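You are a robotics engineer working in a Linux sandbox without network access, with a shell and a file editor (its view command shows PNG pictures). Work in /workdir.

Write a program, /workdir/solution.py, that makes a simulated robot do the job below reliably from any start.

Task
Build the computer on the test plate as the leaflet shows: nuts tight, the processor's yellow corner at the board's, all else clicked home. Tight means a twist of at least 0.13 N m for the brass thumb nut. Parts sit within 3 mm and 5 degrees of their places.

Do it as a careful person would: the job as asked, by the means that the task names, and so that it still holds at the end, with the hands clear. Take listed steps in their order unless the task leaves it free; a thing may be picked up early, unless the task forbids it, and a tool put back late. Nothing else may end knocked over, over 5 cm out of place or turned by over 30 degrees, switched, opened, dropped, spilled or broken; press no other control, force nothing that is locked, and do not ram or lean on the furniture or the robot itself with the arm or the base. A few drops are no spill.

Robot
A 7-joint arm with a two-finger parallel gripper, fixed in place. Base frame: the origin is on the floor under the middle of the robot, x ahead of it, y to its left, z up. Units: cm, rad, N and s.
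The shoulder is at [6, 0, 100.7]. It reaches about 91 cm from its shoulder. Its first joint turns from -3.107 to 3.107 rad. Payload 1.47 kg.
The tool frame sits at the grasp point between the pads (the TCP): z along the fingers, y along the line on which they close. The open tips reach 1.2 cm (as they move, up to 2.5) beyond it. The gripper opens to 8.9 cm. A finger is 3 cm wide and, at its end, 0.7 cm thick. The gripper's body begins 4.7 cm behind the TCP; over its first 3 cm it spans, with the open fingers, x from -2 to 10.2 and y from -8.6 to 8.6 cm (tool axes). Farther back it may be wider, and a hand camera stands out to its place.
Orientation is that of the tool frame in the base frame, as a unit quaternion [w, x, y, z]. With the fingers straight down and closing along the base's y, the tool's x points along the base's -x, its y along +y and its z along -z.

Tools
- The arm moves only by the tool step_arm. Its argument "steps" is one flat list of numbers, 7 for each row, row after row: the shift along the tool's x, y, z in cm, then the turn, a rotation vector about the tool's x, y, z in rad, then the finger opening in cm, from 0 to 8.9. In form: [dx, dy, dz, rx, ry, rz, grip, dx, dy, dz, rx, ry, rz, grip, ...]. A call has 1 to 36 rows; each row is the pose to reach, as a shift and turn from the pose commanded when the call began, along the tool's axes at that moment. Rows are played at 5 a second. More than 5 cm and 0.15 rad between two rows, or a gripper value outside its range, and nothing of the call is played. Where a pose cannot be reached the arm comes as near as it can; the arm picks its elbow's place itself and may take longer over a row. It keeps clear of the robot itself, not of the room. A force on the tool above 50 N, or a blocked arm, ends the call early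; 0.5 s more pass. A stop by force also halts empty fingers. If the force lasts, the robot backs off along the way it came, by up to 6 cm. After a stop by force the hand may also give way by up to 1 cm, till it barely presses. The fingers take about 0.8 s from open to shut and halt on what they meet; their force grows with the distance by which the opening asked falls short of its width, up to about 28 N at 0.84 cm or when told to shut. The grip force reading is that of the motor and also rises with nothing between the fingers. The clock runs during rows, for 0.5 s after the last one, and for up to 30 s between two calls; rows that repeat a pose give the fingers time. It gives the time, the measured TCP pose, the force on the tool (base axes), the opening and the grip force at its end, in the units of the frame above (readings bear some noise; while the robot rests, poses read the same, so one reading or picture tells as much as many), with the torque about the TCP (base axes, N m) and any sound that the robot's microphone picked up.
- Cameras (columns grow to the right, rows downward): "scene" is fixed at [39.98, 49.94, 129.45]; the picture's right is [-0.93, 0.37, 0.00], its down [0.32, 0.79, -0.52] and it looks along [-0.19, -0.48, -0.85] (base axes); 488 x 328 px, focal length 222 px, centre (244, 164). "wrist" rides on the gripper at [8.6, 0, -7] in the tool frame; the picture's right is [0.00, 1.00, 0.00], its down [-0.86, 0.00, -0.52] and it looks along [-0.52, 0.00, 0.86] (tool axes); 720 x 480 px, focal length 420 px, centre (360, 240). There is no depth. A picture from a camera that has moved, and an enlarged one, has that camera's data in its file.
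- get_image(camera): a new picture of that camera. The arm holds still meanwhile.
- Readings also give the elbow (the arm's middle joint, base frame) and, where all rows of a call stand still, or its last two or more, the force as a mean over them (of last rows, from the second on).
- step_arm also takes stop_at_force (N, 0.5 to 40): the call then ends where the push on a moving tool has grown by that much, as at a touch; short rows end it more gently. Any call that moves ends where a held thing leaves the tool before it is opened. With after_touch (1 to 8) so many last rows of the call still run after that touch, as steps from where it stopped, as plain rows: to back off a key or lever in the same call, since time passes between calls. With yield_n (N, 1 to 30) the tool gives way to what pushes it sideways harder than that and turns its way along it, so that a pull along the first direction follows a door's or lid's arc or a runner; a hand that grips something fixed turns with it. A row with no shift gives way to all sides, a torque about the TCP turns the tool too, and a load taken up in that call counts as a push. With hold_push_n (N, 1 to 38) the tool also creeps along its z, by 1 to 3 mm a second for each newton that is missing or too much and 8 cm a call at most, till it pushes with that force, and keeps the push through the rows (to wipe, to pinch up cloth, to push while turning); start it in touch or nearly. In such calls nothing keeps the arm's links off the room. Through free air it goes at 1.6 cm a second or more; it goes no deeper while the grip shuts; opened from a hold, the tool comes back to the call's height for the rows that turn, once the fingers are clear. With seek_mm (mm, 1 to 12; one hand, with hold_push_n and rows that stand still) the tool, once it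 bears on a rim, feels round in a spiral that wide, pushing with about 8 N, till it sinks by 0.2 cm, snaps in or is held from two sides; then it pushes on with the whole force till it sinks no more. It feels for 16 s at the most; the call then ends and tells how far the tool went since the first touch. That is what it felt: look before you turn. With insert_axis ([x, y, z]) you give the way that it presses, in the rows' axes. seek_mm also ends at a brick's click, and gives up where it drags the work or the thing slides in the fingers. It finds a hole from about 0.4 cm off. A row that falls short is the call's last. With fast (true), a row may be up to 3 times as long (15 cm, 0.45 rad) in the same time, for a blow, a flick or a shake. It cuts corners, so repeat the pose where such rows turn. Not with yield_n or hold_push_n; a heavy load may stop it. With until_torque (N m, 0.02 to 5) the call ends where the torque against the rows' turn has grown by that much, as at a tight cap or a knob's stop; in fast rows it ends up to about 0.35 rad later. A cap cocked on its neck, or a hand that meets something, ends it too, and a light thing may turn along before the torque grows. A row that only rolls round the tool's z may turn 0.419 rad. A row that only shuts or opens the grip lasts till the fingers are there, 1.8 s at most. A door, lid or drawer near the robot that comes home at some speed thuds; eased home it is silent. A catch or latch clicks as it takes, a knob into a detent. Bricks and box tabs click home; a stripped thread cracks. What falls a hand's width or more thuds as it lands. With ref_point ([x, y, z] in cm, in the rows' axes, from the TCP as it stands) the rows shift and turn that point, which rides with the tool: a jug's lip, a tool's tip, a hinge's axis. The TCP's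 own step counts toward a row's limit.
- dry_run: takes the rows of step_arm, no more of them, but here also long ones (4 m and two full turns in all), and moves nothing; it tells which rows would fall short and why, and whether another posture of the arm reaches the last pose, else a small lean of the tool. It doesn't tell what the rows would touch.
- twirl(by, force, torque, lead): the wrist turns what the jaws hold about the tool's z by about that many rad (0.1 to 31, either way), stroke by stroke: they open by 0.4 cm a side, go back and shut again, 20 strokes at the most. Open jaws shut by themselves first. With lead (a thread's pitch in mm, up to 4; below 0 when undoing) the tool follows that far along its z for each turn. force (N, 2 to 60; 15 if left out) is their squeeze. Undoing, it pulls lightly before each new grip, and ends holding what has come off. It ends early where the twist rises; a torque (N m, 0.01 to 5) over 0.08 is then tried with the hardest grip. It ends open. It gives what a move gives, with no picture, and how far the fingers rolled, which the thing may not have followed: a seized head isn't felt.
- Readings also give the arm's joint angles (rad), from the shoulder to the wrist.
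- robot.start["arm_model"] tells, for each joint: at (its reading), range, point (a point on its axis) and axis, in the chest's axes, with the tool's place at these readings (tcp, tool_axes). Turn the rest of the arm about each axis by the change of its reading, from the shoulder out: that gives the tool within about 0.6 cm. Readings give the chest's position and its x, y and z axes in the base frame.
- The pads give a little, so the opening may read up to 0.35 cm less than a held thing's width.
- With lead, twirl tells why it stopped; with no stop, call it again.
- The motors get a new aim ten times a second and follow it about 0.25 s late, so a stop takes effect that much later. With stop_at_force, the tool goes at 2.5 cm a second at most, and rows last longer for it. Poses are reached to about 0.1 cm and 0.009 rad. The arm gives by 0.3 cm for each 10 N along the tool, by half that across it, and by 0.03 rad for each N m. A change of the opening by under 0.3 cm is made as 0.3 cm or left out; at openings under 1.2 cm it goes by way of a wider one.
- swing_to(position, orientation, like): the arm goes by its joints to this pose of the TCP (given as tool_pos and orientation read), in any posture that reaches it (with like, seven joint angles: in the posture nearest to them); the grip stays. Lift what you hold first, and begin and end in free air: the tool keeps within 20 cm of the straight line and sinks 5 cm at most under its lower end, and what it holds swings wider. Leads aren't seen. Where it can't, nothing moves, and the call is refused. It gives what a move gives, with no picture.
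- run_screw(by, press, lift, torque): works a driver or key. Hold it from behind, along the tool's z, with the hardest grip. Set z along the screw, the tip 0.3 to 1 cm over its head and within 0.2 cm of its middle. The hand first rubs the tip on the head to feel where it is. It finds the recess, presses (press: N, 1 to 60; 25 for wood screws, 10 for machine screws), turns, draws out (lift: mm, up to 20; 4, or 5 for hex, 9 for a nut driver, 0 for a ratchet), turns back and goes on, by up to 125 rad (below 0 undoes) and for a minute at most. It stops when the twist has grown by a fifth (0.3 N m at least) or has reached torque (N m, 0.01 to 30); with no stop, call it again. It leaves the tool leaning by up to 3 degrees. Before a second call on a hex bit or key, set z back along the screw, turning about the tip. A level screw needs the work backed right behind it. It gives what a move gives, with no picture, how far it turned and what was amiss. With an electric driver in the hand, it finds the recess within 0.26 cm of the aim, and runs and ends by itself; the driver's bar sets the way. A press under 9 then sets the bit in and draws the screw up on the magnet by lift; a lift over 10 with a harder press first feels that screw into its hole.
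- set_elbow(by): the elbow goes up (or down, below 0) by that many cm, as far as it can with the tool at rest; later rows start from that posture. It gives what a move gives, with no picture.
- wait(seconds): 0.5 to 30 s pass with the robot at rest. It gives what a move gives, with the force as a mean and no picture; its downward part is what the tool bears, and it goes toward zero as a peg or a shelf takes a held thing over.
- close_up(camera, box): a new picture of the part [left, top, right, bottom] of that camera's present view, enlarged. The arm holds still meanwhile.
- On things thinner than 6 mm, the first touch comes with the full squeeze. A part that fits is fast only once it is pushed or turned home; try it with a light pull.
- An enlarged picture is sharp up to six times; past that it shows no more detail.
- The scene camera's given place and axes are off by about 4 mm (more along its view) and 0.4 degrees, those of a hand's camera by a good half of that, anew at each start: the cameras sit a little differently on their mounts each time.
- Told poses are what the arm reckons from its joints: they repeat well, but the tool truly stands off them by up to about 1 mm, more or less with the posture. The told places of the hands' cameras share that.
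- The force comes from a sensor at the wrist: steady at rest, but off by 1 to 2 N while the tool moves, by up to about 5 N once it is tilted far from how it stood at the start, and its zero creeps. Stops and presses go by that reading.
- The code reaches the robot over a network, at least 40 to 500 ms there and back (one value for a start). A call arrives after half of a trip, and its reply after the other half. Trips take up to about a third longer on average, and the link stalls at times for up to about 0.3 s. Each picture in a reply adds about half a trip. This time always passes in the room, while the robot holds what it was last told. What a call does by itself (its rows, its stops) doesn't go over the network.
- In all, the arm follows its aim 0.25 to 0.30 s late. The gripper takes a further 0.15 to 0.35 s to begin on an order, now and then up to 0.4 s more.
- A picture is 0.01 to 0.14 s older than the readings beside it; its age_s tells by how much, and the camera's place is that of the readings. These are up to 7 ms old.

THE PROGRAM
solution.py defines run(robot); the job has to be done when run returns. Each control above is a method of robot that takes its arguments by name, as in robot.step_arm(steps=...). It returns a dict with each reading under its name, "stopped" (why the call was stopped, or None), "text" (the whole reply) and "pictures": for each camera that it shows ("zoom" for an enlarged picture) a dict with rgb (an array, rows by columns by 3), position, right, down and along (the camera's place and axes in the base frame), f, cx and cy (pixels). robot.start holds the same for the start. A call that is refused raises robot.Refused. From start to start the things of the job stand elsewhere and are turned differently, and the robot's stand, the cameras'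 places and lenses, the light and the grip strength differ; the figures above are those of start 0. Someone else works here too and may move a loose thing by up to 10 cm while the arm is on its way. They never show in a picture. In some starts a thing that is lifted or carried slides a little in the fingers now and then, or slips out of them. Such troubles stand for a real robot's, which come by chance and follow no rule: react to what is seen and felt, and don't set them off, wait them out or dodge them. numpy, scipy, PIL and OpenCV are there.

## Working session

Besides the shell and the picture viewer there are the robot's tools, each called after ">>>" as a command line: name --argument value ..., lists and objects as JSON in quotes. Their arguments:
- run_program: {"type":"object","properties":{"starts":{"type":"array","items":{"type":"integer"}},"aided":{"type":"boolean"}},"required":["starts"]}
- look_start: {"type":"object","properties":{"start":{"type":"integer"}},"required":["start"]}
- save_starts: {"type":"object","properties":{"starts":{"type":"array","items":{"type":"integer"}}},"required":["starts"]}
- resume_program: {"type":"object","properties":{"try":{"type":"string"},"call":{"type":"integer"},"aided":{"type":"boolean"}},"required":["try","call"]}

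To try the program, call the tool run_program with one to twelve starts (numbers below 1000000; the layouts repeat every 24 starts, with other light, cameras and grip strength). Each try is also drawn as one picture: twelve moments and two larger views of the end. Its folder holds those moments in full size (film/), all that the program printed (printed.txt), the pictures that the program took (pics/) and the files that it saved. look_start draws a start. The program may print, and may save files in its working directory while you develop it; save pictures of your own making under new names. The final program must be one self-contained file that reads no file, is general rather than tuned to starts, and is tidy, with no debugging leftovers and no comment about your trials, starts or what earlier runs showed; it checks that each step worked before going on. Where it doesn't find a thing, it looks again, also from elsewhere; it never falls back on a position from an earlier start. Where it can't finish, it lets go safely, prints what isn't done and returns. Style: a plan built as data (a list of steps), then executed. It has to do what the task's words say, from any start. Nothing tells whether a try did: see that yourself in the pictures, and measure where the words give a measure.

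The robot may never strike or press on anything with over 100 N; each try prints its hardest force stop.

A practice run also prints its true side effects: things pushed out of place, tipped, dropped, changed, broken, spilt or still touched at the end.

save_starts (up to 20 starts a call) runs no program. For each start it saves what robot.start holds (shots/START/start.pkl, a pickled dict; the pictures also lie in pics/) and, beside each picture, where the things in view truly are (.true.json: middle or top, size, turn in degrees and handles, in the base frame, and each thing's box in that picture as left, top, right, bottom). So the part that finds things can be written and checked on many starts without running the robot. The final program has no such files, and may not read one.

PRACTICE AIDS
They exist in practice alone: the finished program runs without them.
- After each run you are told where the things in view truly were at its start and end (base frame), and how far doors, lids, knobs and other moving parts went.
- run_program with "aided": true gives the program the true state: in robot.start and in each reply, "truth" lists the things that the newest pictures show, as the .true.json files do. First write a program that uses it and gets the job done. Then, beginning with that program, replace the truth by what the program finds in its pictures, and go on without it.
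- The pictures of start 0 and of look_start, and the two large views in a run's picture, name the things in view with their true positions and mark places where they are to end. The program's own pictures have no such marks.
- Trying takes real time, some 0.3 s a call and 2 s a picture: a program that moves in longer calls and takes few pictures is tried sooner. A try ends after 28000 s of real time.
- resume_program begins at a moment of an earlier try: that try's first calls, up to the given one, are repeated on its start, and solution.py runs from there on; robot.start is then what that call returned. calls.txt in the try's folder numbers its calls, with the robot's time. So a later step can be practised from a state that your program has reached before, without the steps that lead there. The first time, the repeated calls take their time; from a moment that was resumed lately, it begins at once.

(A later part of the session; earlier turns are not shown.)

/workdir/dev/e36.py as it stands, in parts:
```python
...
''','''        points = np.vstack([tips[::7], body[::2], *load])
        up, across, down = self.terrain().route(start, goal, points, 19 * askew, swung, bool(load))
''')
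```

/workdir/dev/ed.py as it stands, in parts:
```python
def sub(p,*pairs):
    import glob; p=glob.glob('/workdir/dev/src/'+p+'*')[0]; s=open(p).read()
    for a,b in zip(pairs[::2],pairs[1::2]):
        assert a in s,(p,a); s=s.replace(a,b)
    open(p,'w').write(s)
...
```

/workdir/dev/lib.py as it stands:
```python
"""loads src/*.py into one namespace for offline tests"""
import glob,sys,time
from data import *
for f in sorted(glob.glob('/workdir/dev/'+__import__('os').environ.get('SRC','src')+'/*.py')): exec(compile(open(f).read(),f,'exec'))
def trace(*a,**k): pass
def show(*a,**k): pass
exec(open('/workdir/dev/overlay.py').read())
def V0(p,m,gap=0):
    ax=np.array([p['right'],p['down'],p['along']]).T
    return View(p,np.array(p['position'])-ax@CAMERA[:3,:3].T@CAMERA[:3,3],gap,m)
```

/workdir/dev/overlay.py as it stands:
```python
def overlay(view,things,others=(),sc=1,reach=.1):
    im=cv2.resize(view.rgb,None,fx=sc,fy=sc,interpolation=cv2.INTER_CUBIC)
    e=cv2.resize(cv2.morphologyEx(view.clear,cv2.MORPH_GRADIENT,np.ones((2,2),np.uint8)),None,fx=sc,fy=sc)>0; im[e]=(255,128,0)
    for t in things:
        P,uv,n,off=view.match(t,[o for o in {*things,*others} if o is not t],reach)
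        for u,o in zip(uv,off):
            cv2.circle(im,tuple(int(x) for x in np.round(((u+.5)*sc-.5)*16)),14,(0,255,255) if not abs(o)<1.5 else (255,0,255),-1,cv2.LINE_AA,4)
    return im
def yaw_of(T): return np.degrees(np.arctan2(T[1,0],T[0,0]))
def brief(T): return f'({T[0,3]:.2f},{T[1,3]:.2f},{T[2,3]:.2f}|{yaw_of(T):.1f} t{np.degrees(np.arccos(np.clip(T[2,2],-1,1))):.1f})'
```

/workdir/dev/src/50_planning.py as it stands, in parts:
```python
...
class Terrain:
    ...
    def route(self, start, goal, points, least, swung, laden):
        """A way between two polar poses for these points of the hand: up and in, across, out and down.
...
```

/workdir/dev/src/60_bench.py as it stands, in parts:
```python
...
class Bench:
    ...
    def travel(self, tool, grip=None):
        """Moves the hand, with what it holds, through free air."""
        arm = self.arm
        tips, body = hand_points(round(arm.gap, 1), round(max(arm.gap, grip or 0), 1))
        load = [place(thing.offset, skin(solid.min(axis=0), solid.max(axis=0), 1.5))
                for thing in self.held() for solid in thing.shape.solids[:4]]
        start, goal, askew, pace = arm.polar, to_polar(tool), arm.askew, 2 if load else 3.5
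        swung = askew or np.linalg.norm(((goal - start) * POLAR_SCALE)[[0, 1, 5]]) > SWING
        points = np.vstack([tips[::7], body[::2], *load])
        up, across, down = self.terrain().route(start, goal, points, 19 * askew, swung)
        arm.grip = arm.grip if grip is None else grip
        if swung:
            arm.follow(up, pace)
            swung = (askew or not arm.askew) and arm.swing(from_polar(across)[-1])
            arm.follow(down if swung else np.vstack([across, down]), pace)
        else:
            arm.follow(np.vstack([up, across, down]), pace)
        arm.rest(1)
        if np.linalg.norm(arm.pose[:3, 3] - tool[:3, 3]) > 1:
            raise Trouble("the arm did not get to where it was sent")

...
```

```bash
cd /workdir/dev; cat src/70_job*; cat wrap.py build.py ed.py t_flip.py
```

```text
# ------------------------------------------------------------------ the job

# A part, what it goes on, its seat there, how far above the seat it can first touch, and how it is fixed.
Step = namedtuple("Step", "part host seat rim fasten")

HELD = (0.06, 0.03, 0.25, 0.005, 0.015, 0.005)   # doubt about a part in the fingers, in the tool's axes
SAGGING = (0.1, 0.1, 0.25, 0.03, 0.03, 0.01)     # the same for the board, which is held off its middle
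THREAD, PITCH, TIGHT = 0.49, 0.07, 0.15          # a nut's travel, its travel per turn, its twist in N m
PUSH, PULL = 33, 7                               # newtons: enough to click any part home; a light pull
TRIES = 9


class Job:
    def __init__(self, robot):
        self.arm = Arm(robot)
        self.bench = Bench(self.arm)
        self.move, self.seat = None, None  # the move under way, and where on its host it brings the part
        self.gripped = None                # the part's pose in the tool's frame when the fingers shut
        self.failed = []                   # for each mishap in this step, the move that was under way

    def carry_out(self, plan):
        pending = list(plan)
        try:
            self.bench.explore()
            keep(self, pending)
            while pending:
                self.attempt(pending[0])
                pending.pop(0)
                keep(self, pending)
        except Trouble as trouble:
            trace('GAVE UP', trouble)
            print(f"Stopped: {trouble}. Not done:", ", ".join(step.part for step in pending))
        self.clear_away()

    def clear_away(self):
        """Puts back what is still held, and takes the hand out of the way."""
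        try:
            for part in self.bench.held():
                self.set_down(part, self.move.source)
            self.bench.travel(pulled_in(pose(10 * Z) @ self.arm.aim))
        except Trouble as trouble:
            print(f"The hand could not be cleared: {trouble}.")

    def attempt(self, step):
        """Works on a step till it is done; after a mishap it goes on from what it then sees."""
        part, host, self.failed = self.bench.things[step.part], self.bench.things[step.host], []
        for _ in range(TRIES):
            try:
                if self.advance(step, part, host):
                    return
            except Trouble as trouble:
                trace('TROUBLE', step.part, trouble)
                show('trouble', self.bench.view(), [part])
                self.failed.append(self.move)
                if len(self.failed) > 1 and not any(self.failed[-2:]):
                    raise
                self.back_off(part)
        raise Trouble(f"the {step.part} could not be fitted")

    def holding(self):
        return -0.4 < self.arm.gap - self.move.grasp.width < 0.2

    def back_off(self, part):
        """Frees the hand after a mishap. A part that is still held and comes away stays in the fingers."""
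        arm = self.arm
        arm.rest()
        if part.host is arm and self.holding() and not arm.probe(1.5 * Z, PULL) and self.holding():
            return
        part.put_on(None)
        self.bench.fallen.setdefault(part.name, [part.pose, self.move.source] if self.move else [part.pose])
        if arm.grip < arm.gap - 0.2:
            arm.set_grip(min(arm.gap + 1, 8.9))
        arm.probe(2.5 * Z, PULL, pace=0.5)

    def advance(self, step, part, host):
        """Moves a part to its seat, or to a stop on the way there; tells whether it is fitted."""
        if part.host is self.arm and sum(move is self.move for move in self.failed) > 2:
            self.set_down(part, self.move.source)
        if part.host is not self.arm:
            caught = self.prepare(step, part, host)
            if not self.take(part):
                if not caught:
                    raise Trouble(f"the {part.name} does not come up")
                (Job.tighten if part.shape is NUT else Job.press_home)(self, part, host, self.seat)
                return True
        if self.move.final or part.shape is BOARD:
            self.line_up(part, host, self.seat @ self.move.lean, step.rim)
            step.fasten(self, part, host, self.seat)
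        else:
            self.set_down(part, self.move.target)
        return self.move.final

    def prepare(self, step, part, host):
        """Finds the part and plans its next move; tells whether it is in its seat already, in part or fully."""
        bench, self.move = self.bench, None
        if np.linalg.norm(part.centre - host.centre) > 15 if part.shape is BOARD else self.failed:
            bench.find(host)
        bench.find(part)
        goal, shunned = host.pose @ step.seat, [move.source @ move.grasp.frame for move in self.failed if move]
        move = plan_move(part, goal, self.stops(part, goal), bench.terrain(part), shunned)
        distance, angle = min((apart(frame, goal) for frame in part.shape.variants(part.pose)), key=lambda miss: miss[1])
        caught = move.final and distance < step.rim + 0.2 and angle < 0.15
        self.move = move._replace(source=pose(part.pose[:3, 3], move.target[:3, :3])) if caught else move
        self.seat = inverse(host.pose) @ move.target
        trace('move', to_polar(move.source @ move.grasp.frame), to_polar(move.target @ move.grasp.frame), move.grasp.width, move.final, move.stroke, caught)
        return caught

    def stops(self, part, goal):
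        """Poses in which a part can be left for a while, with their costs.

        It is not laid further from upright than it is. One that is upside down may be let go tipped, to roll over."""
        shape = part.shape
        if shape is BOARD:
            return [(goal @ at(yaw=np.pi), 0)]
        ups = [(up, 0) for up in shape.rests
               if up[2] > part.pose[2, 2] - 0.5 and not (up[2] and shape in (MEMORY, DONGLE, CARD))]
        if part.pose[2, 2] < -0.5:
            ups += [(unit(X + Z * (0.36 if shape is CELL else -0.4)), height) for height in (0.3, 1.5, 3)]
        return [(pose(spot + height * Z) @ at(yaw=yaw) @ shape.resting(up), height)
                for spot in self.bench.free_spots(part.centre) for up, height in ups
                for yaw in np.arange(0, 2 * np.pi / (shape.symmetry if abs(up[2]) == 1 else 1) - 0.01, np.pi / 6)]

    def take(self, part):
        """Grasps the part; tells whether it comes up under a light pull."""
        arm, bench, grasp = self.arm, self.bench, self.move.grasp
        part.pose = self.move.source
        tool, heights = part.pose @ grasp.frame, place(part.pose, part.shape.outline)[:, 2]
        if np.ptp(heights) < 0.5:
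            part.pose = pose(Z * bench.feel(np.r_[part.centre[:2], heights.max()], 0.5, [pose(axes=tool[:3, :3])])) @ part.pose
        bench.travel(pulled_in(tool @ pose(-5 * Z)), grasp.opened)
        if bench.refit(part, [bench.view()], 0.6, LYING) < SEEN:
            raise Trouble(f"the {part.name} is no longer where it was")
        if part.shape.symmetry == ROUND and abs(part.pose[2, 2]) > 0.9:
            part.pose = pose(part.pose[:3, 3], self.move.source[:3, :3])
        tool = part.pose @ grasp.frame
        bench.travel(pose((grasp.depth + 0.4) * Z) @ tool)
        lowest = tool[:3, 3] - max(0.38 - grasp.depth, 0) * Z
        if arm.probe(lowest - arm.aim[:3, 3], 4, pace=0.3) and arm.pose[2, 3] - tool[2, 3] > 0.3 * grasp.depth:
            raise Trouble(f"the fingers met something on their way round the {part.name}")
        arm.set_grip(0)
        trace('grip', arm.gap, grasp.width, (tool - arm.pose)[:3, 3], arm.force)
        if not self.holding():
            raise Trouble(f"the {part.name} is not between the fingers as it should be")
        miss = inverse(arm.pose) @ tool
        self.gripped = pose(miss[:3, 3] * (1, 0, 1)) @ spin(turn_of(miss) * Y) @ inverse(grasp.frame)
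        part.host, part.offset = arm, self.gripped
        stuck = arm.probe(1.3 * Z, PULL, pace=0.3)
        trace('lift', stuck, arm.force)
        if stuck:
            self.ease_off()
        self.must_hold(part)
        return not stuck

    def must_hold(self, part):
        if not self.holding():
            raise Trouble(f"the {part.name} has slipped out of the fingers")

    def find_in_hand(self, part, views):
        """Sees how far a part has slid in the fingers. Unlike what is behind it, it is the same in all views."""
        for view in views:
            view.told = views[-1].told
        trials = []
        for slide in np.arange(-0.3, min(self.move.grasp.depth, 1.3), 0.3):
            part.offset = pose(slide * Z) @ self.gripped
            share = fit([part], views, [SAGGING if part.shape is BOARD else HELD], 0.3, axes=self.arm.pose[:3, :3])[0]
            least = min(contrast(part.shape, part.pose, [view], 0.08)[0] for view in views)
            trials.append((share + least - 0.15 * abs(slide), part.offset))
        part.offset = max(trials, key=lambda trial: trial[0])[1]
        trace('held', part.name, max(t[0] for t in trials), place(part.offset, part.shape.mark.centre) - place(self.gripped, part.shape.mark.centre), turn_of(part.offset @ inverse(self.gripped)) * 1000, self.arm.gap, np.array([t[0] for t in trials]))
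        show('hover', view, [part], list(self.bench.things.values()))

    def line_up(self, part, host, seat, rim):
        """Brings the held part just over its seat, going by pictures that show both."""
        arm, bench = self.arm, self.bench

        def hovering(height):
            return pose((rim + height) * Z) @ host.pose @ seat @ inverse(part.offset)

        bench.travel(pulled_in(hovering(2)))
        views = [bench.view()]
        if part.shape is not BOARD and not bench.confirm(host, views[0]):
            bench.find(host)
            bench.travel(pulled_in(hovering(2)))
            views = [bench.view()]
        self.find_in_hand(part, views)
        arm.glide(hovering(0.9))
        views.append(bench.view())
        self.find_in_hand(part, views)
        if part.shape is not BOARD:
            bench.confirm(host, views[1])
        arm.play(arm.line(hovering(0.3), 0.5), stop_at_force=4)

    def height(self, part, host, seat):
        return (inverse(host.pose @ seat) @ part.pose)[2, 3]

    def lower(self, part, host, seat, force=3):
        """Lowers the held part till it touches; gives how far above its seat that is."""
        slid = max(0, (part.offset - self.gripped)[2, 3])
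        touched = self.arm.probe(-(self.height(part, host, seat) + slid + 0.4 + force * GIVE_ALONG) * Z, force, pace=0.1)
        self.arm.rest()
        trace('lowered', touched, (inverse(host.pose @ seat) @ part.pose)[:3, 3], self.arm.force)
        self.must_hold(part)
        if not touched:
            raise Trouble(f"the {part.name} touched nothing")
        return self.height(part, host, seat)

    def release(self, part, host):
        self.arm.set_grip(self.move.grasp.opened)
        part.put_on(host)
        self.arm.glide(pose((self.move.grasp.depth + 0.6) * Z) @ self.arm.aim, 0.6)

    def set_down(self, part, frame):
        self.bench.travel(pulled_in(pose(2 * Z) @ frame @ inverse(self.gripped)))
        self.arm.glide(pose(2 * Z) @ frame @ inverse(self.gripped))
        self.arm.probe(-2.4 * Z, 3, pace=0.12)
        self.must_hold(part)
        self.release(part, None)
        part.pose = pose(part.pose[:3, 3] * (1, 1, 0) + frame[2, 3] * Z, frame[:3, :3])

    def check_seat(self, part, host, seat):
        """Looks whether the part sits in its place."""
        arm, bench = self.arm, self.bench
        bench.travel(pulled_in(arm.aim @ pose(-4 * Z)), max(arm.grip, 5))
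        view = bench.view()
        part.pose = host.pose @ seat
        bench.confirm(host, view)
        quality = bench.refit(part, [view], 0.4, LYING)
        miss = inverse(seat) @ part.offset
        trace('SEATED', part.name, quality, miss[:3, 3], turn_of(miss), arm.snaps)
        if (quality < SEEN - 0.1 or np.linalg.norm(miss[:3, 3]) > 0.25
                or part.shape is PROCESSOR and abs(turn_of(miss)[2]) > 0.08):
            raise Trouble(f"the {part.name} is not in its place")
        part.pose = host.pose @ seat

    def lay_board(self, board, plate, seat):
        if self.lower(board, plate, seat) > 0.25:
            self.lower(board, plate, seat, 8)
        self.release(board, None)
        board.pose = plate.pose @ seat
        views = [self.bench.look_at(board.centre, 30, roll) for roll in (-0.8, 0.8)]
        self.bench.refit(board, views, 1, FREE_HEIGHT)
        self.bench.refit(plate, views, 1)
        miss = inverse(plate.pose @ seat) @ board.pose
        trace('SEATED board', miss[:3, 3], turn_of(miss))
        if np.linalg.norm(miss[:3, 3]) > 0.3:
            raise Trouble("the motherboard is not down on the studs")
        board.pose = pose(-miss[2, 3] * Z) @ board.pose
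        if self.move.final:
            plate.host, plate.offset = board, inverse(seat)

    def lay_in(self, part, host, seat):
        if self.lower(part, host, seat) > 0.11:
            self.seek(5)
        self.release(part, host)
        self.check_seat(part, host, seat)

    def press_in(self, part, host, seat):
        snaps = self.arm.snaps
        self.lower(part, host, seat)
        self.release(part, host)
        self.press_till_click(part, host, seat, snaps)

    def push_in(self, part, host, seat):
        arm, snaps = self.arm, self.arm.snaps
        self.lower(part, host, seat)
        for _ in range(2):
            if arm.snaps == snaps and self.height(part, host, seat) < 0.3:
                self.bear_down(0.5)
            if arm.snaps == snaps:
                self.seek(PUSH)
                trace('after seek', (inverse(host.pose @ seat) @ part.pose)[:3, 3], arm.snaps - snaps)
        if arm.snaps == snaps and self.height(part, host, seat) > 0.3:
            raise Trouble(f"the {part.name} did not go in")
        self.release(part, host)
        self.press_till_click(part, host, seat, snaps)

    def press_till_click(self, part, host, seat, snaps):
        for _ in range(2):
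            if self.arm.snaps == snaps:
                self.press(part, host, seat)
        if self.arm.snaps == snaps:
            raise Trouble(f"the {part.name} did not click")
        self.check_seat(part, host, seat)

    def press_home(self, part, host, seat):
        """Makes sure of a part that sits in its seat and withstands a pull."""
        self.release(part, host)
        self.press(part, host, seat)
        self.check_seat(part, host, seat)

    def bear_down(self, travel):
        """Pushes straight down, allowing for the way the arm gives."""
        arm = self.arm
        axis = arm.pose[:3, 2]
        give = GIVE_ACROSS * Z + (GIVE_ALONG - GIVE_ACROSS) * axis * axis[2]
        arm.probe(-travel * Z - 1.3 * PUSH * give, PUSH, pace=0.12)
        trace('pushed', bool(arm.stopped), arm.force, arm.snaps)
        self.ease_off()

    def ease_off(self):
        arm = self.arm
        arm.rest()
        if np.linalg.norm(arm.force) > 5:
            axis = arm.pose[:3, 2]
            give = GIVE_ACROSS * arm.force + (GIVE_ALONG - GIVE_ACROSS) * axis * (axis @ arm.force)
            arm.glide(pose(0.85 * give) @ arm.aim, 0.3)
            trace('eased', arm.force)

    def seek(self, force):
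        self.arm.rest(8, hold_push_n=force, seek_mm=3, insert_axis=(-self.arm.aim[2, :3]).tolist())
        trace('seek', self.arm.stopped, self.arm.force)
        self.ease_off()

    def press(self, part, host, seat):
        self.bench.come_over(place(host.pose @ seat, part.shape.feel), self.height(part, host, seat) + 0.6)
        self.arm.probe(-2 * Z, 3)
        self.bear_down(0.3)
        self.arm.glide(pose(1.5 * Z) @ self.arm.aim)

    def screw_on(self, nut, board, seat):
        if self.lower(nut, board, seat) > THREAD + 0.17:
            self.seek(6)
        trace('after seek', (inverse(board.pose @ seat) @ nut.pose)[:3, 3], self.arm.force)
        if abs(self.height(nut, board, seat) - THREAD) > 0.28:
            raise Trouble(f"the {nut.name} did not slip onto its stud")
        self.tighten(nut, board, seat)

    def tighten(self, nut, board, seat):
        """Turns the nut stroke by stroke till the twist has stopped it more than once.

        Between strokes the hand moves over by as much as the stud was pushing it aside."""
        arm, move = self.arm, self.move
        start, axis, total, stalls = arm.pose, nut.pose[:3, 3], 0, 0
        while True:
            arm.set_grip(0)
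            if stalls:
                angle = self.turn(axis, -0.6, pace=0.08, until_torque=TIGHT)
            else:
                angle = self.turn(axis, -move.stroke, push=0.08 * (total < 7), until_torque=TIGHT)
            stalls, total = (stalls + 1) * ("torque" in (arm.stopped or "")), total - angle
            trace('stroke', angle, total, stalls, arm.force, arm.torque, arm.gap)
            if stalls == (2 if total > 5 * THREAD / PITCH else 4):
                break
            if total > 14 * THREAD / PITCH:
                raise Trouble(f"the {nut.name} turns without getting tight")
            gripping = arm.force
            arm.set_grip(move.grasp.opened)
            aside = GIVE_ACROSS * (gripping - arm.force) * (1, 1, 0)
            trace('aside', aside * 10)
            axis, start = axis + aside, pose(aside) @ start
            self.turn(axis, -angle, end=pose(-min(total * PITCH / (2 * np.pi), THREAD) * Z) @ start)
        self.release(nut, board)
        self.check_seat(nut, board, seat)

    def turn(self, axis, angle, pace=0.4, push=0.0, end=None, **options):
        """Turns the hand about an upright axis, following the thread down; gives the angle reached."""
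        arm = self.arm
        start, upright = arm.aim, arm.aim[2, 2] < -0.9995
        angles = angle * spaced(angle, pace if upright else min(pace, 0.14))[1:]
        tools = [pose((min(a, 0) * PITCH / (2 * np.pi) - push) * Z) @ turned(start, a * Z, axis) for a in angles]
        arm.play(tools + [end] * (end is not None), fast=bool(upright), **options)
        return angle / 2 + wrap(np.arctan2(*(arm.pose @ inverse(start))[1::-1, 0]) - angle / 2)


PLAN = [
    Step("motherboard", "test plate", at(z=BOARD_LEVEL), 1.0, Job.lay_board),
    *[Step(name, "motherboard", at(x, y), STUD_TOP - BOARD_LEVEL, Job.screw_on)
      for name, (x, y) in zip(LOOSE_PARTS, STUDS)],
    Step("processor", "motherboard", at(0.5, 2, 0.36), 0.2, Job.lay_in),
    Step("coin cell", "motherboard", at(6, -1.3, 0.4), 0.2, Job.press_in),
    Step("heat sink", "motherboard", at(0.5, 2, 0.8), 0.95, Job.push_in),
    Step("fan", "motherboard", at(0.5, 2, 3.4), 0.45, Job.push_in),
    Step("second memory module", "motherboard", at(0, -4.3, 0.22), 0.95, Job.push_in),
    Step("first memory module", "motherboard", at(0, -6.8, 0.22), 0.95, Job.push_in),
    Step("dongle", "motherboard", at(6.2, 4.8, 0.42), 0.95, Job.push_in),
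    Step("power module", "motherboard", at(9.2, 1.5, 0.2), 0.95, Job.push_in),
    Step("graphics card", "motherboard", at(-7.2, 1.2, 0.22), 0.55, Job.push_in),
]


def run(robot):
    Job(robot).carry_out(PLAN)

# ================= DEV WRAPPER =================
import pickle, time, traceback
np.set_printoptions(precision=2, suppress=True, linewidth=200)
class Proxy:
    def __init__(s, robot):
        s.r=robot; s.n=CALL0; s.Refused=robot.Refused; s.start=robot.start; s.t=0; s.truth={}; s.last=None; s.pics=0
        if 'tool_pos' not in s.start: s.start=robot.wait(seconds=.5); s.n+=1
    def __getattr__(s, name):
        def call(**kw):
            r=getattr(s.r,name)(**kw); s.n+=1; s.t=r.get('time',s.t); s.last=r
            if name in('get_image','close_up'): s.seen=r.get('truth',[]); s.pics+=1
            else:
                ex=[l[:160] for l in r['text'].split('\n') if l and not l.startswith(('chest','elbow','joint','time','tool_pos','orient','ft_','wrist_','finger_','grasp_','mean'))]
                o={k:v for k,v in kw.items() if k not in('steps','position','orientation','like')}
                CALLS.write(f"{s.n} {s.t} {name} n={len(kw.get('steps',[]))//7} {o} p={r['tool_pos']} F={r.get('mean force',r['ft_force'])} T={r['wrist_torque']} g={r['finger_gap']}/{r['grasp_force']} q={np.array(r['joint angles'])} {ex}\n"); CALLS.flush()
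                if any(('heard' in e or 'short' in e or 'left' in e) for e in ex): trace('   !',[e[:110] for e in ex])
            return r
        return call
def trace(*a):
    LOG.write(f'[{PX.n} {PX.t:.0f}] '+' '.join(f'{x:.3f}' if isinstance(x,(float,np.floating)) else brief(x) if getattr(x,'shape',0)==(4,4) else str(x) for x in a)+'\n'); LOG.flush()
TRUE={'plate':'test plate','board':'motherboard','nut':'thumb nut','processor':'processor','cell':'coin cell','sink':'heat sink','fan':'processor fan','memory':'memory','dongle':'dongle','power':'power module','card':'graphics'}
def truth_of(t):
    k=[v for k,v in TRUE.items() if k in t.name]
    c=place(t.pose,(t.shape.outline.min(0)+t.shape.outline.max(0))/2)
    L=[x for x in getattr(PX,'seen',[]) if k and (x['name'].endswith(k[-1]) or k[-1] in('memory','graphics') and k[-1] in x['name'])]
    if not L: return ''
    x=min(L,key=lambda x:np.linalg.norm(np.array(x['centre'])-c))
    return f" true-est={np.array(x['centre'])-c} yaw={x.get('yaw')} tilt={x.get('tilt')}"
def show(tag,view,things,others=()):
    cv2.imwrite(f'v{PX.n:04d}_{tag}.jpg',overlay(view,things,others)[...,::-1],[cv2.IMWRITE_JPEG_QUALITY,88])
    for t in things: trace('   see',tag,t.name,t.pose,truth_of(t))
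def keep(job,pending):
    S=dict(level=job.bench.level,mount=job.bench.mount,clutter=job.bench.clutter.astype(np.float16),done=len(PLAN)-len(pending),ground=np.packbits(job.bench.ground),grip=job.arm.grip,
           things=[(t.name,[k for k,v in globals().items() if v is t.shape][0],t.pose,t.host.name if isinstance(t.host,Thing) else None) for t in job.bench.things.values()])
    import gzip; pickle.dump(S,gzip.open(f'state{PX.n:04d}.pkl','wb',1)); trace('STATE',PX.n,S['done'])
def restore(job,path):
    import gzip; S=pickle.load(gzip.open(path)); b=job.bench; b.level=S['level']; b.mount[:]=S['mount']; b.clutter=S['clutter'].astype(np.float32); b.explore=lambda:None; job.arm.grip=S['grip']
    if 'ground' in S: b.ground=np.unpackbits(S['ground']).reshape(MAP_CELLS)>0
    for n,sh,p,h in S['things']: b.things[n]=Thing(n,globals()[sh],p)
    for n,sh,p,h in S['things']:
        if h: b.things[n].put_on(b.things[h])
    return PLAN[S['done'] if isinstance(S['done'],int) else len(S['done']):]
real_run=globals().get('run')
def run(robot):
    global PX,LOG,CALLS
    LOG=open('log.txt','w'); CALLS=open('mycalls.txt','w'); PX=Proxy(robot); t0=time.process_time()
    try: main(PX)
    except Exception: trace(traceback.format_exc()); print(traceback.format_exc()[-700:])
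    import resource; trace('END cpu',time.process_time()-t0,'pics',PX.pics,'MB',resource.getrusage(0).ru_maxrss//1024); print('end',PX.t)
def main(robot): real_run(robot)
"""build.py final | dev [extra.py] [resume=RUN:CALL]"""
import sys,glob,re
src=''.join(open(f).read() for f in sorted(glob.glob('/workdir/dev/src/*.py')))
if sys.argv[1]=='final':
    out=''.join(l for l in src.splitlines(True) if not re.match(r'\s*(trace|show|keep)\(',l))
else:
    out=src+open('/workdir/dev/overlay.py').read()+'CALL0=0\n'+open('/workdir/dev/wrap.py').read()
    for a in sys.argv[2:]:
        if a.startswith('resume='):
            run,call=a[7:].split(':'); d=f'/workdir/runs/{run}'
            out+=f'CALL0={call}\nSTATE="{d}/state{int(call):04d}.pkl"\ndef main(robot):\n    job=Job(robot); job.carry_out(restore(job,STATE))\n'
        else: out+=open('/workdir/dev/'+a).read()
compile(out,'s','exec'); open('/workdir/solution.py','w').write(out); print(len(out.splitlines()),'lines')
def sub(p,*pairs):
    import glob; p=glob.glob('/workdir/dev/src/'+p+'*')[0]; s=open(p).read()
    for a,b in zip(pairs[::2],pairs[1::2]):
        assert a in s,(p,a); s=s.replace(a,b)
    open(p,'w').write(s)
def between(p,a,b,new):
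    import glob; p=glob.glob('/workdir/dev/src/'+p+'*')[0]; s=open(p).read()
    i=s.index(a); j=s.index(b,i) if b else len(s); open(p,'w').write(s[:i]+new+s[j:])
from dropcrop import *
import lib
def tr(*a):
    if a[0]=='plan': print('   ',*[round(float(x),1) if isinstance(x,(float,np.floating)) else x for x in a[2:]],end='')
lib.trace=tr
r='/workdir/runs/030_start12'; S=state(r,-1); b=bench_of(S); b.ground=np.unpackbits(S['ground']).reshape(MAP_CELLS)>0
job=Job.__new__(Job); job.bench=b
for name,xy,up,yaw in eval(sys.argv[1]):
    part=b.things[name]; old=part.pose; step=[s for s in PLAN if s.part==name][0]; goal=b.things[step.host].pose@step.seat
    part.pose=at(*xy,b.level,yaw)@part.shape.resting(up); print(name,xy,up,yaw)
    for k in range(4):
        t0=time.time()
        try: m=plan_move(part,goal,job.stops(part,goal),b.terrain(part),[])
        except Trouble as t:
            print('  no way; grasps',len(grasps_of(part.shape)),'source finite',np.isfinite(grasp_costs(part.shape,part.shape.variants(part.pose),b.terrain(part))).sum()); break
        print('  from',to_polar(m.source@m.grasp.frame).round(2)[[0,3,4,5]],'to',to_polar(m.target@m.grasp.frame).round(2)[[0,3,4,5]],'up',m.target[2,:3].round(2),'low %.1f'%(place(m.target,part.shape.outline)[:,2].min()-b.level),'w %.1f d %.1f'%(m.grasp.width,m.grasp.depth),'%.0fs'%(time.time()-t0))
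        part.pose=m.target
        if m.final: break
        if abs(m.target[2,2])%1>.1 and abs(m.target[2,2])<.9:
            u=X if part.shape is not CELL else Z; f=m.target
            ax=f[:3,2]*(1,1,0); part.pose=at(*f[:2,3],b.level,np.arctan2(-ax[1],-ax[0]))@part.shape.resting(u)
    part.pose=old
```

```bash
cd /workdir/dev; python3 - <<'E'
from ed import *
sub('60','route(start, goal, points, 19 * askew, swung)','route(start, goal, points, 19 * askew, swung, bool(load))')
E
python3 build.py dev; cat x_thin.py; cat tr.sh; cat dropcrop.py | head -40; ls /workdir/runs | tail -20; df -h /workdir | tail -1; nproc
```

```text
1846 lines
def main(robot):
    job=Job(robot); restore(job,STATE); arm,bench=job.arm,job.bench
    for name,offs in (('processor',(-.05,-.1,-.15,-.2,-.25,-.1,-.15,-.05,0,0,.03)),('coin cell',(-.1,-.05,0,.03,.06,.09))):
      part=bench.things[name]; step=[s for s in PLAN if s.part==name][0]
      bench.find(part)
      m=plan_move(part,part.pose,[],bench.terrain(part),[]); g=m.grasp; part.pose=m.source
      tool=part.pose@g.frame; top=place(part.pose,part.shape.outline)[:,2].max()
      part.pose=pose(Z*bench.feel(np.r_[part.centre[:2],top],.5,[pose(axes=tool[:3,:3])]))@part.pose; z=part.pose[2,3]
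      for off in offs:
        bench.travel(pulled_in(part.pose@g.frame@pose(-5*Z)),g.opened)
        q=bench.refit(part,[bench.view()],.6,LYING)
        if q<.6: print(name,'lost'); break
        if part.shape is CELL: part.pose=pose(part.pose[:3,3],m.source[:3,:3])
        part.pose=pose(Z*(z-part.pose[2,3]))@part.pose
        tool=part.pose@g.frame; bench.travel(pose(.7*Z)@tool); aim=pose(off*Z)@tool
        if not arm.probe((aim-arm.aim)[:3,3],4,.3): arm.settle(aim)
        d0=(inverse(tool)@arm.pose)[:3,3]*(1,1,-1); f0=arm.force
        arm.set_grip(0); d1=(arm.pose-tool)[2,3]; g1=arm.gap; f1=arm.force-f0
        arm.probe(1*Z,7,.3); g2=arm.gap
        print(name,'depth %.2f'%g.depth,off,d0,'after %.2f'%d1,'gap',g1,g2,'dF',f1)
        if g2<1: break
        arm.probe(-1.3*Z,2,.1); arm.set_grip(g.opened); arm.glide(pose(Z)@arm.aim)
for d in /workdir/runs/$1_*; do echo "== $(basename $d)"; grep -E "TROUBLE|GAVE|END|Error|FOUND|thud|crack|blocked" $d/log.txt | sed 's/   see //; s/the arm was stopped on its way/STOP/; s/; the commanded.*//; s/true-est=//' | cut -c1-125 ; done
from lib import *
from drops import *
import gzip
from PIL import Image
KEY={'coin cell':'coin cell','processor':'processor','dongle':'purple licence dongle','first memory module':'red memory module','second memory module':'red memory module','graphics card':'blue graphics card','first nut':'brass thumb nut','second nut':'brass thumb nut','third nut':'brass thumb nut','power module':'yellow power module','heat sink':'heat sink','fan':'processor fan'}
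def load_pic(f):
    p=json.load(open(f[:-4]+'.json')); p['rgb']=np.array(Image.open(f).convert('RGB')); return p
def state(r,k=0): return pickle.load(gzip.open(sorted(glob.glob(r+'/state*.pkl'))[k]))
def case(s,name,run='025'):
    r=f'/workdir/runs/{run}_start{s}'; S=state(r); pm=picmap(r)
    rec=[x for x in json.load(open(r+'/drops.json')) if x['name']==name][0]
    V=[View(load_pic(pm[p['n']]),p['tcp'],p['gap'],S['mount']) for p in rec['pics']]
    p0=[p for n,sh,p,h in S['things'] if n==name][0]
    T=[t for p in rec['pics'] for t in p['truth'] if t['name']==KEY[name]]
    t=min(T,key=lambda t:np.linalg.norm(np.array(t['centre'])-p0[:3,3]))
    return V,t,S
def crop(v,c,half,S):
    u,d=v.project(np.array(c,float)); w=half*v.f/d; k=S/(2*w)
    M=np.array([[k,0,S/2-k*u[0]],[0,k,S/2-k*u[1]]]); return cv2.warpAffine(v.rgb,M,(S,S),flags=cv2.INTER_CUBIC)
if __name__=='__main__':
    rows=[]
    for k in (0,1,2):
        rows.append(np.hstack([crop(case(s,'coin cell')[0][k],case(s,'coin cell')[1]['centre'],2.2,200) for s in (4,9,11,12,18)]+[crop(case(s,'processor')[0][k],case(s,'processor')[1]['centre'],3,200) for s in (12,)]))
    rows.append(np.hstack([crop(case(s,n)[0][2],case(s,n)[1]['centre'],h,400) for s,n,h in ((18,'graphics card',7),(11,'second memory module',7.5),(9,'dongle',3))]))
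    Image.fromarray((255*(np.vstack(rows)/255)**.75).astype(np.uint8)).save('/workdir/view/a.png')
    print(case(18,'graphics card')[1]); print(case(18,'coin cell')[1])
def runview(r,n,mount=None):
    r='/workdir/runs/'+r if '/' not in r else r
    L=[l for l in open(r+'/mycalls.txt') if int(l.split()[0])<n][-1]
    tcp=eval(L.split(' p=')[1].split(']')[0]+']'); gap=float(L.split(' g=')[1].split('/')[0])
    return View(load_pic(picmap(r)[n]),tcp,gap,state(r)['mount'] if mount is None else mount)
def bench_of(S):
    b=Bench(object()); b.level=S['level']; b.mount[:]=S['mount']; b.clutter=S['clutter'].astype(np.float32)
    for n,sh,p,h in S['things']: b.things[n]=Thing(n,globals()[sh],p)
    return b
def out(ims,cols,gamma=.8):
    while len(ims)%cols: ims.append(ims[0]*0)
    Image.fromarray((255*(np.vstack([np.hstack(ims[k:k+cols]) for k in range(0,len(ims),cols)])/255)**gamma).astype(np.uint8)).save('/workdir/view/a.png')
031_start1
031_start2
031_start4
031_start5
031_start6
031_start7
031_start8
031_start9
032_start9
033_start9
034_start1
035_start1
036_start11
036_start13
036_start14
036_start15
036_start16
036_start17
036_start19
036_start20
/dev/vda        252G  5.2G   76G   7% /
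2
```

>>> run_program --starts '[21,22,23,1,12,15]' --aided true

```text
start 21: the program ran to its end; ended at 1812 s after 1017 calls; force stops 0; side effects: none; picture: runs/037_start21/film.png
truly, at the start (base frame, cm): test plate middle [68.5, 34.1, 75.5], turned -89.0 degrees; motherboard middle [63.3, 61.3, 78.1], turned -70.0 degrees; processor middle [62.0, 1.3, 76.0], turned -91.0 degrees; brass thumb nut middle [54.0, 41.1, 75.0], turned 75.0 degrees; brass thumb nut middle [53.8, 36.8, 75.0], turned -65.0 degrees; brass thumb nut middle [52.7, 28.0, 75.0], turned -44.0 degrees; brass thumb nut middle [48.3, 16.4, 75.0], turned 179.0 degrees; coin cell middle [68.0, 1.1, 76.0], turned -91.0 degrees; heat sink middle [52.7, 7.2, 75.5], turned 59.0 degrees; processor fan middle [54.6, -6.9, 74.7], turned 82.0 degrees; red memory module middle [61.6, 12.3, 76.4], turned -91.0 degrees; red memory module middle [65.6, 12.2, 76.4], turned -91.0 degrees; yellow power module middle [85.6, 2.4, 74.6], turned -41.0 degrees; purple licence dongle middle [73.7, 1.0, 76.9], turned -91.0 degrees; blue graphics card middle [73.6, 12.0, 77.7], turned 179.0 degrees; parts holder middle [67.7, 8.9, 75.3], turned -91.0 degrees
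truly, at the end (base frame, cm): test plate middle [68.5, 34.0, 75.5], turned -89.0 degrees; motherboard middle [68.4, 34.0, 77.6], turned -89.0 degrees; brass thumb nut middle [77.1, 24.6, 77.2], turned 57.0 degrees; brass thumb nut middle [76.8, 43.6, 77.2], turned -77.0 degrees; brass thumb nut middle [60.1, 24.4, 77.2], turned 79.0 degrees; brass thumb nut middle [59.8, 43.4, 77.2], turned -31.0 degrees; coin cell middle [67.2, 27.9, 76.8], turned -74.0 degrees; heat sink middle [70.4, 33.5, 78.5], turned 91.0 degrees; processor fan middle [70.4, 33.5, 80.4], turned 91.0 degrees; red memory module middle [61.6, 33.8, 78.0], turned -89.0 degrees; red memory module middle [64.1, 33.9, 78.0], turned -89.0 degrees; yellow power module middle [70.0, 24.8, 78.2], turned 91.0 degrees; purple licence dongle middle [73.3, 27.8, 78.7], turned -89.0 degrees; blue graphics card middle [69.5, 40.8, 79.3], turned -89.0 degrees; board rest middle [63.3, 61.3, 75.2], turned -70.0 degrees; leaflet middle [97.8, 42.8, 87.3], turned -82.0 degrees
truly, parts that move: spares box right front ear turns from 90 (shut) to 0 (open) degrees: -0 at the start, -0 to -0 on the way, -0 at the end; spares box right side turns from 90 (shut) to 0 (open) degrees: 0 at the start, 0 to 0 on the way, 0 at the end; spares box inner wall turns from 90 (shut) to 0 (open) degrees: 0 at the start, 0 to 0 on the way, 0 at the end; spares box wall top turns from 90 (shut) to 0 (open) degrees: -0 at the start, -0 to -0 on the way, -0 at the end; spares box left front ear turns from 90 (shut) to 0 (open) degrees: -0 at the start, -0 to -0 on the way, -0 at the end
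end 1811.7

start 22: the program ran to its end; ended at 1622 s after 870 calls; force stops 0; side effects: none; picture: runs/037_start22/film.png
truly, at the start (base frame, cm): test plate middle [61.0, 32.9, 75.5], turned -98.0 degrees; motherboard middle [61.8, 60.9, 78.1], turned -92.0 degrees; processor middle [55.7, -1.7, 76.0], turned -92.0 degrees; brass thumb nut middle [40.1, 51.5, 75.0], turned -26.0 degrees; brass thumb nut middle [42.3, 29.4, 75.0], turned 47.0 degrees; brass thumb nut middle [37.7, 19.2, 75.0], turned 97.0 degrees; brass thumb nut middle [43.5, 22.2, 75.0], turned 143.0 degrees; heat sink middle [45.9, 7.6, 75.5], turned 173.0 degrees; processor fan middle [36.8, 10.3, 74.7], turned 0.0 degrees; red memory module middle [55.3, 9.3, 76.4], turned -92.0 degrees; red memory module middle [59.3, 9.2, 76.4], turned -92.0 degrees; yellow power module middle [41.0, -7.5, 74.6], turned 97.0 degrees; purple licence dongle middle [67.4, -2.0, 76.9], turned -92.0 degrees; blue graphics card middle [67.3, 9.0, 77.7], turned 178.0 degrees
truly, at the end (base frame, cm): test plate middle [61.0, 32.9, 75.5], turned -98.0 degrees; motherboard middle [61.1, 33.0, 77.6], turned -98.0 degrees; brass thumb nut middle [70.8, 41.1, 77.2], turned -45.0 degrees; brass thumb nut middle [68.0, 22.3, 77.2], turned 152.0 degrees; brass thumb nut middle [51.2, 24.7, 77.2], turned -127.0 degrees; brass thumb nut middle [53.9, 43.5, 77.2], turned -95.0 degrees; coin cell middle [58.9, 27.2, 76.8], turned -83.0 degrees; heat sink middle [63.0, 32.2, 78.5], turned -98.0 degrees; processor fan middle [63.0, 32.2, 80.4], turned -8.0 degrees; red memory module middle [54.4, 33.9, 78.0], turned -98.0 degrees; red memory module middle [56.8, 33.6, 78.0], turned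 -98.0 degrees; yellow power module middle [61.3, 23.6, 78.2], turned 82.0 degrees; purple licence dongle middle [65.0, 26.1, 78.7], turned -98.0 degrees; blue graphics card middle [63.2, 39.5, 79.3], turned -98.0 degrees; leaflet middle [88.9, 31.9, 87.3], turned -97.0 degrees; board rest middle [61.8, 60.9, 75.2], turned -92.0 degrees
truly, parts that move: spares box right front ear turns from 90 (shut) to 0 (open) degrees: -0 at the start, -0 to -0 on the way, -0 at the end; spares box inner wall turns from 90 (shut) to 0 (open) degrees: 0 at the start, 0 to 0 on the way, 0 at the end
end 1622.2

start 23: the program ran to its end; ended at 1641 s after 847 calls; force stops 0; side effects: none; picture: runs/037_start23/film.png
truly, at the start (base frame, cm): test plate middle [53.7, 42.5, 75.5], turned 99.0 degrees; motherboard middle [56.0, 67.7, 78.1], turned -90.0 degrees; processor middle [50.2, 6.9, 76.0], turned -89.0 degrees; brass thumb nut middle [35.3, 60.5, 75.0], turned 4.0 degrees; brass thumb nut middle [40.5, 58.8, 75.0], turned -69.0 degrees; brass thumb nut middle [38.6, 46.4, 75.0], turned -102.0 degrees; coin cell middle [56.2, 7.0, 76.0], turned -89.0 degrees; heat sink middle [39.3, 17.3, 75.5], turned 45.0 degrees; processor fan middle [74.5, 4.0, 74.7], turned 115.0 degrees; red memory module middle [49.3, 17.9, 76.4], turned -89.0 degrees; red memory module middle [53.3, 18.0, 76.4], turned -89.0 degrees; yellow power module middle [57.3, 12.7, 75.4], turned -111.0 degrees; purple licence dongle middle [61.9, 7.1, 76.9], turned -89.0 degrees; blue graphics card middle [61.3, 18.1, 77.7], turned -179.0 degrees; fuse pack middle [43.8, -4.7, 74.9], turned -94.0 degrees; sensor pack middle [50.5, -4.7, 75.1], turned -88.0 degrees
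truly, at the end (base frame, cm): test plate middle [53.6, 42.5, 75.5], turned 99.0 degrees; motherboard middle [53.6, 42.6, 77.6], turned 99.0 degrees; brass thumb nut middle [43.7, 50.5, 77.2], turned 155.0 degrees; brass thumb nut middle [60.5, 53.2, 77.2], turned -64.0 degrees; brass thumb nut middle [46.7, 31.7, 77.2], turned -4.0 degrees; coin cell middle [54.0, 48.7, 76.8], turned -51.0 degrees; heat sink middle [51.6, 42.7, 78.5], turned 99.0 degrees; processor fan middle [51.6, 42.7, 80.4], turned 99.0 degrees; red memory module middle [60.3, 43.6, 78.0], turned 99.0 degrees; red memory module middle [57.9, 43.2, 78.0], turned 99.0 degrees; yellow power module middle [50.7, 51.5, 78.2], turned -80.0 degrees; purple licence dongle middle [47.9, 47.9, 78.7], turned 99.0 degrees; blue graphics card middle [53.5, 35.7, 79.3], turned 99.0 degrees; parts holder middle [55.5, 14.8, 75.3], turned -89.0 degrees; leaflet middle [82.6, 46.3, 87.3], turned -103.0 degrees; board rest middle [56.0, 67.7, 75.2], turned -89.0 degrees
truly, parts that move: spares box right side turns from 90 (shut) to 0 (open) degrees: 0 at the start, 0 to 0 on the way, 0 at the end; spares box right front ear turns from 90 (shut) to 0 (open) degrees: -0 at the start, -0 to -0 on the way, -0 at the end
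end 1641.3

start 1: the program ran to its end; ended at 1694 s after 863 calls; force stops 0; side effects: none; picture: runs/037_start1/film.png
truly, at the start (base frame, cm): test plate middle [68.6, 28.5, 75.5], turned -173.0 degrees; motherboard middle [65.1, 54.8, 78.1], turned -102.0 degrees; processor middle [66.5, -4.0, 76.0], turned -90.0 degrees; brass thumb nut middle [49.7, 36.7, 75.0], turned 106.0 degrees; brass thumb nut middle [52.1, 26.0, 75.0], turned -48.0 degrees; brass thumb nut middle [50.8, 21.2, 75.0], turned -175.0 degrees; brass thumb nut middle [52.1, 16.1, 75.0], turned 38.0 degrees; coin cell middle [72.5, -3.9, 76.0], turned -90.0 degrees; heat sink middle [56.5, 6.7, 75.5], turned 38.0 degrees; processor fan middle [56.4, -11.1, 74.7], turned -60.0 degrees; red memory module middle [65.7, 7.0, 76.4], turned -90.0 degrees; red memory module middle [69.7, 7.0, 76.4], turned -90.0 degrees; yellow power module middle [72.3, -10.0, 74.9], turned -63.0 degrees; blue graphics card middle [77.7, 7.1, 77.7], turned -180.0 degrees
truly, at the end (base frame, cm): test plate middle [68.4, 28.4, 75.5], turned -172.0 degrees; motherboard middle [68.4, 28.5, 77.6], turned -172.0 degrees; brass thumb nut middle [60.3, 18.6, 77.2], turned -144.0 degrees; brass thumb nut middle [79.1, 21.4, 77.2], turned -169.0 degrees; coin cell middle [62.3, 28.9, 76.8], turned -82.0 degrees; heat sink middle [68.2, 26.5, 78.5], turned 9.0 degrees; processor fan middle [68.2, 26.5, 80.4], turned -81.0 degrees; red memory module middle [67.4, 35.2, 78.0], turned -172.0 degrees; red memory module middle [67.8, 32.8, 78.0], turned -172.0 degrees; yellow power module middle [59.5, 25.7, 78.2], turned -172.0 degrees; purple licence dongle middle [63.0, 22.9, 78.7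], turned -172.0 degrees; blue graphics card middle [75.3, 28.3, 79.3], turned -172.0 degrees; parts holder middle [72.0, 3.9, 75.3], turned -90.0 degrees; leaflet middle [100.8, 29.5, 87.3], turned -94.0 degrees; board rest middle [65.1, 54.8, 75.2], turned -102.0 degrees
truly, parts that move: spares box right front ear turns from 90 (shut) to 0 (open) degrees: -0 at the start, -0 to -0 on the way, -0 at the end; spares box inner wall turns from 90 (shut) to 0 (open) degrees: 0 at the start, 0 to 0 on the way, 0 at the end; spares box wall top turns from 90 (shut) to 0 (open) degrees: -0 at the start, -0 to -0 on the way, -0 at the end
end 1693.5

start 12: the program ran to its end; ended at 2357 s after 1250 calls; force stops 0; side effects: none; picture: runs/037_start12/film.png
truly, at the start (base frame, cm): test plate middle [58.8, 25.8, 75.5], turned -88.0 degrees; motherboard middle [54.5, 51.9, 78.1], turned -91.0 degrees; processor middle [57.1, -8.1, 76.0], turned -86.0 degrees; brass thumb nut middle [43.1, 14.8, 75.0], turned 93.0 degrees; coin cell middle [63.1, -7.7, 76.0], turned -86.0 degrees; heat sink middle [45.4, 7.3, 75.5], turned -173.0 degrees; processor fan middle [45.4, -2.7, 74.7], turned 46.0 degrees; red memory module middle [55.6, 2.8, 76.4], turned -86.0 degrees; red memory module middle [59.6, 3.1, 76.4], turned -86.0 degrees; yellow power module middle [36.3, 21.8, 74.6], turned 5.0 degrees; purple licence dongle middle [68.7, -7.3, 76.9], turned -86.0 degrees; blue graphics card middle [67.5, 3.7, 77.7], turned -176.0 degrees; relay middle [42.1, -19.9, 75.1], turned -87.0 degrees; fuse pack middle [48.8, -19.7, 74.9], turned -94.0 degrees; sensor pack middle [55.5, -19.7, 75.1], turned -88.0 degrees; spares box inner wall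 middle [54.6, -28.3, 74.1], turned to 0.0 degrees (shut 90.0, open 0.0)
truly, at the end (base frame, cm): test plate middle [58.8, 25.7, 75.5], turned -88.0 degrees; motherboard middle [58.8, 25.7, 77.6], turned -88.0 degrees; heat sink middle [60.9, 25.2, 78.5], turned -88.0 degrees; processor fan middle [60.9, 25.2, 80.4], turned 92.0 degrees; red memory module middle [52.0, 25.4, 78.0], turned -88.0 degrees; red memory module middle [54.5, 25.5, 78.0], turned -88.0 degrees; yellow power module middle [60.6, 16.5, 78.2], turned 92.0 degrees; blue graphics card middle [50.1, 4.1, 74.5], turned 84.0 degrees; parts holder middle [62.0, 0.0, 75.3], turned -86.0 degrees; fuse pack middle [48.8, -19.7, 74.9], turned -94.0 degrees; sensor pack middle [55.5, -19.7, 75.1], turned -88.0 degrees; relay middle [42.1, -19.9, 75.1], turned -87.0 degrees; bulb pack middle [62.2, -19.7, 75.0], turned -92.0 degrees; encoder middle [68.9, -19.7, 75.2], turned -85.0 degrees; spares box inner wall middle [54.6, -28.3, 74.1], turned to 0.0 degrees (shut 90.0, open 0.0); spares box wall top middle [54.6, -31.0, 74.1], turned to -0.0 degrees (shut 90.0, open 0.0)
truly, parts that move: spares box inner wall turns from 90 (shut) to 0 (open) degrees: 0 at the start, 0 to 0 on the way, 0 at the end; spares box right front ear turns from 90 (shut) to 0 (open) degrees: -0 at the start, -0 to -0 on the way, -0 at the end; spares box wall top turns from 90 (shut) to 0 (open) degrees: -0 at the start, -0 to -0 on the way, -0 at the end
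Stopped: there is no way to bring the graphics card to its place. Not done: graphics card
end 2356.7

start 15: the program ran to its end; ended at 1578 s after 845 calls; force stops 0; side effects: none; picture: runs/037_start15/film.png
truly, at the start (base frame, cm): test plate middle [54.6, 40.3, 75.5], turned -90.0 degrees; motherboard middle [53.4, 71.6, 78.1], turned -111.0 degrees; processor middle [48.0, 6.4, 76.0], turned -92.0 degrees; brass thumb nut middle [39.6, 36.0, 75.0], turned -151.0 degrees; coin cell middle [54.0, 6.2, 76.0], turned -92.0 degrees; heat sink middle [32.8, 18.8, 75.5], turned -64.0 degrees; processor fan middle [35.1, 5.4, 74.7], turned -78.0 degrees; red memory module middle [47.7, 17.4, 76.4], turned -92.0 degrees; red memory module middle [51.7, 17.3, 76.4], turned -92.0 degrees; yellow power module middle [75.4, 25.8, 74.6], turned -21.0 degrees; purple licence dongle middle [59.7, 6.0, 76.9], turned -92.0 degrees; blue graphics card middle [59.6, 17.0, 77.7], turned 178.0 degrees; parts holder middle [53.8, 14.0, 75.3], turned -92.0 degrees; sensor pack middle [50.5, -4.7, 75.1], turned -88.0 degrees; fuse pack middle [43.8, -4.7, 74.9], turned -94.0 degrees; bulb pack middle [57.2, -4.7, 75.0], turned -92.0 degrees
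truly, at the end (base frame, cm): test plate middle [54.6, 40.2, 75.5], turned -89.0 degrees; motherboard middle [54.5, 40.2, 77.6], turned -89.0 degrees; brass thumb nut middle [63.0, 49.8, 77.2], turned -82.0 degrees; brass thumb nut middle [46.2, 30.7, 77.2], turned -63.0 degrees; brass thumb nut middle [46.0, 49.7, 77.2], turned -19.0 degrees; brass thumb nut middle [63.2, 30.8, 77.2], turned -23.0 degrees; coin cell middle [53.3, 34.2, 76.8], turned -90.0 degrees; heat sink middle [56.6, 39.7, 78.5], turned -89.0 degrees; processor fan middle [56.6, 39.7, 80.4], turned -89.0 degrees; red memory module middle [47.7, 40.2, 78.0], turned -90.0 degrees; red memory module middle [50.2, 40.2, 78.0], turned -89.0 degrees; yellow power module middle [56.1, 31.1, 78.2], turned -89.0 degrees; purple licence dongle middle [59.4, 34.1, 78.7], turned -89.0 degrees; blue graphics card middle [55.7, 47.0, 79.3], turned -89.0 degrees; leaflet middle [80.9, 53.4, 87.3], turned -82.0 degrees; board rest middle [53.4, 71.6, 75.2], turned -111.0 degrees
truly, parts that move: spares box inner wall turns from 90 (shut) to 0 (open) degrees: 0 at the start, 0 to 0 on the way, 0 at the end; spares box right side turns from 90 (shut) to 0 (open) degrees: 0 at the start, 0 to 0 on the way, 0 at the end; spares box right front ear turns from 90 (shut) to 0 (open) degrees: -0 at the start, -0 to -0 on the way, -0 at the end; spares box front wall turns from 90 (shut) to 0 (open) degrees: -0 at the start, -0 to -0 on the way, -0 at the end; spares box wall top turns from 90 (shut) to 0 (open) degrees: -0 at the start, -0 to -0 on the way, -0 at the end
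end 1577.8
```

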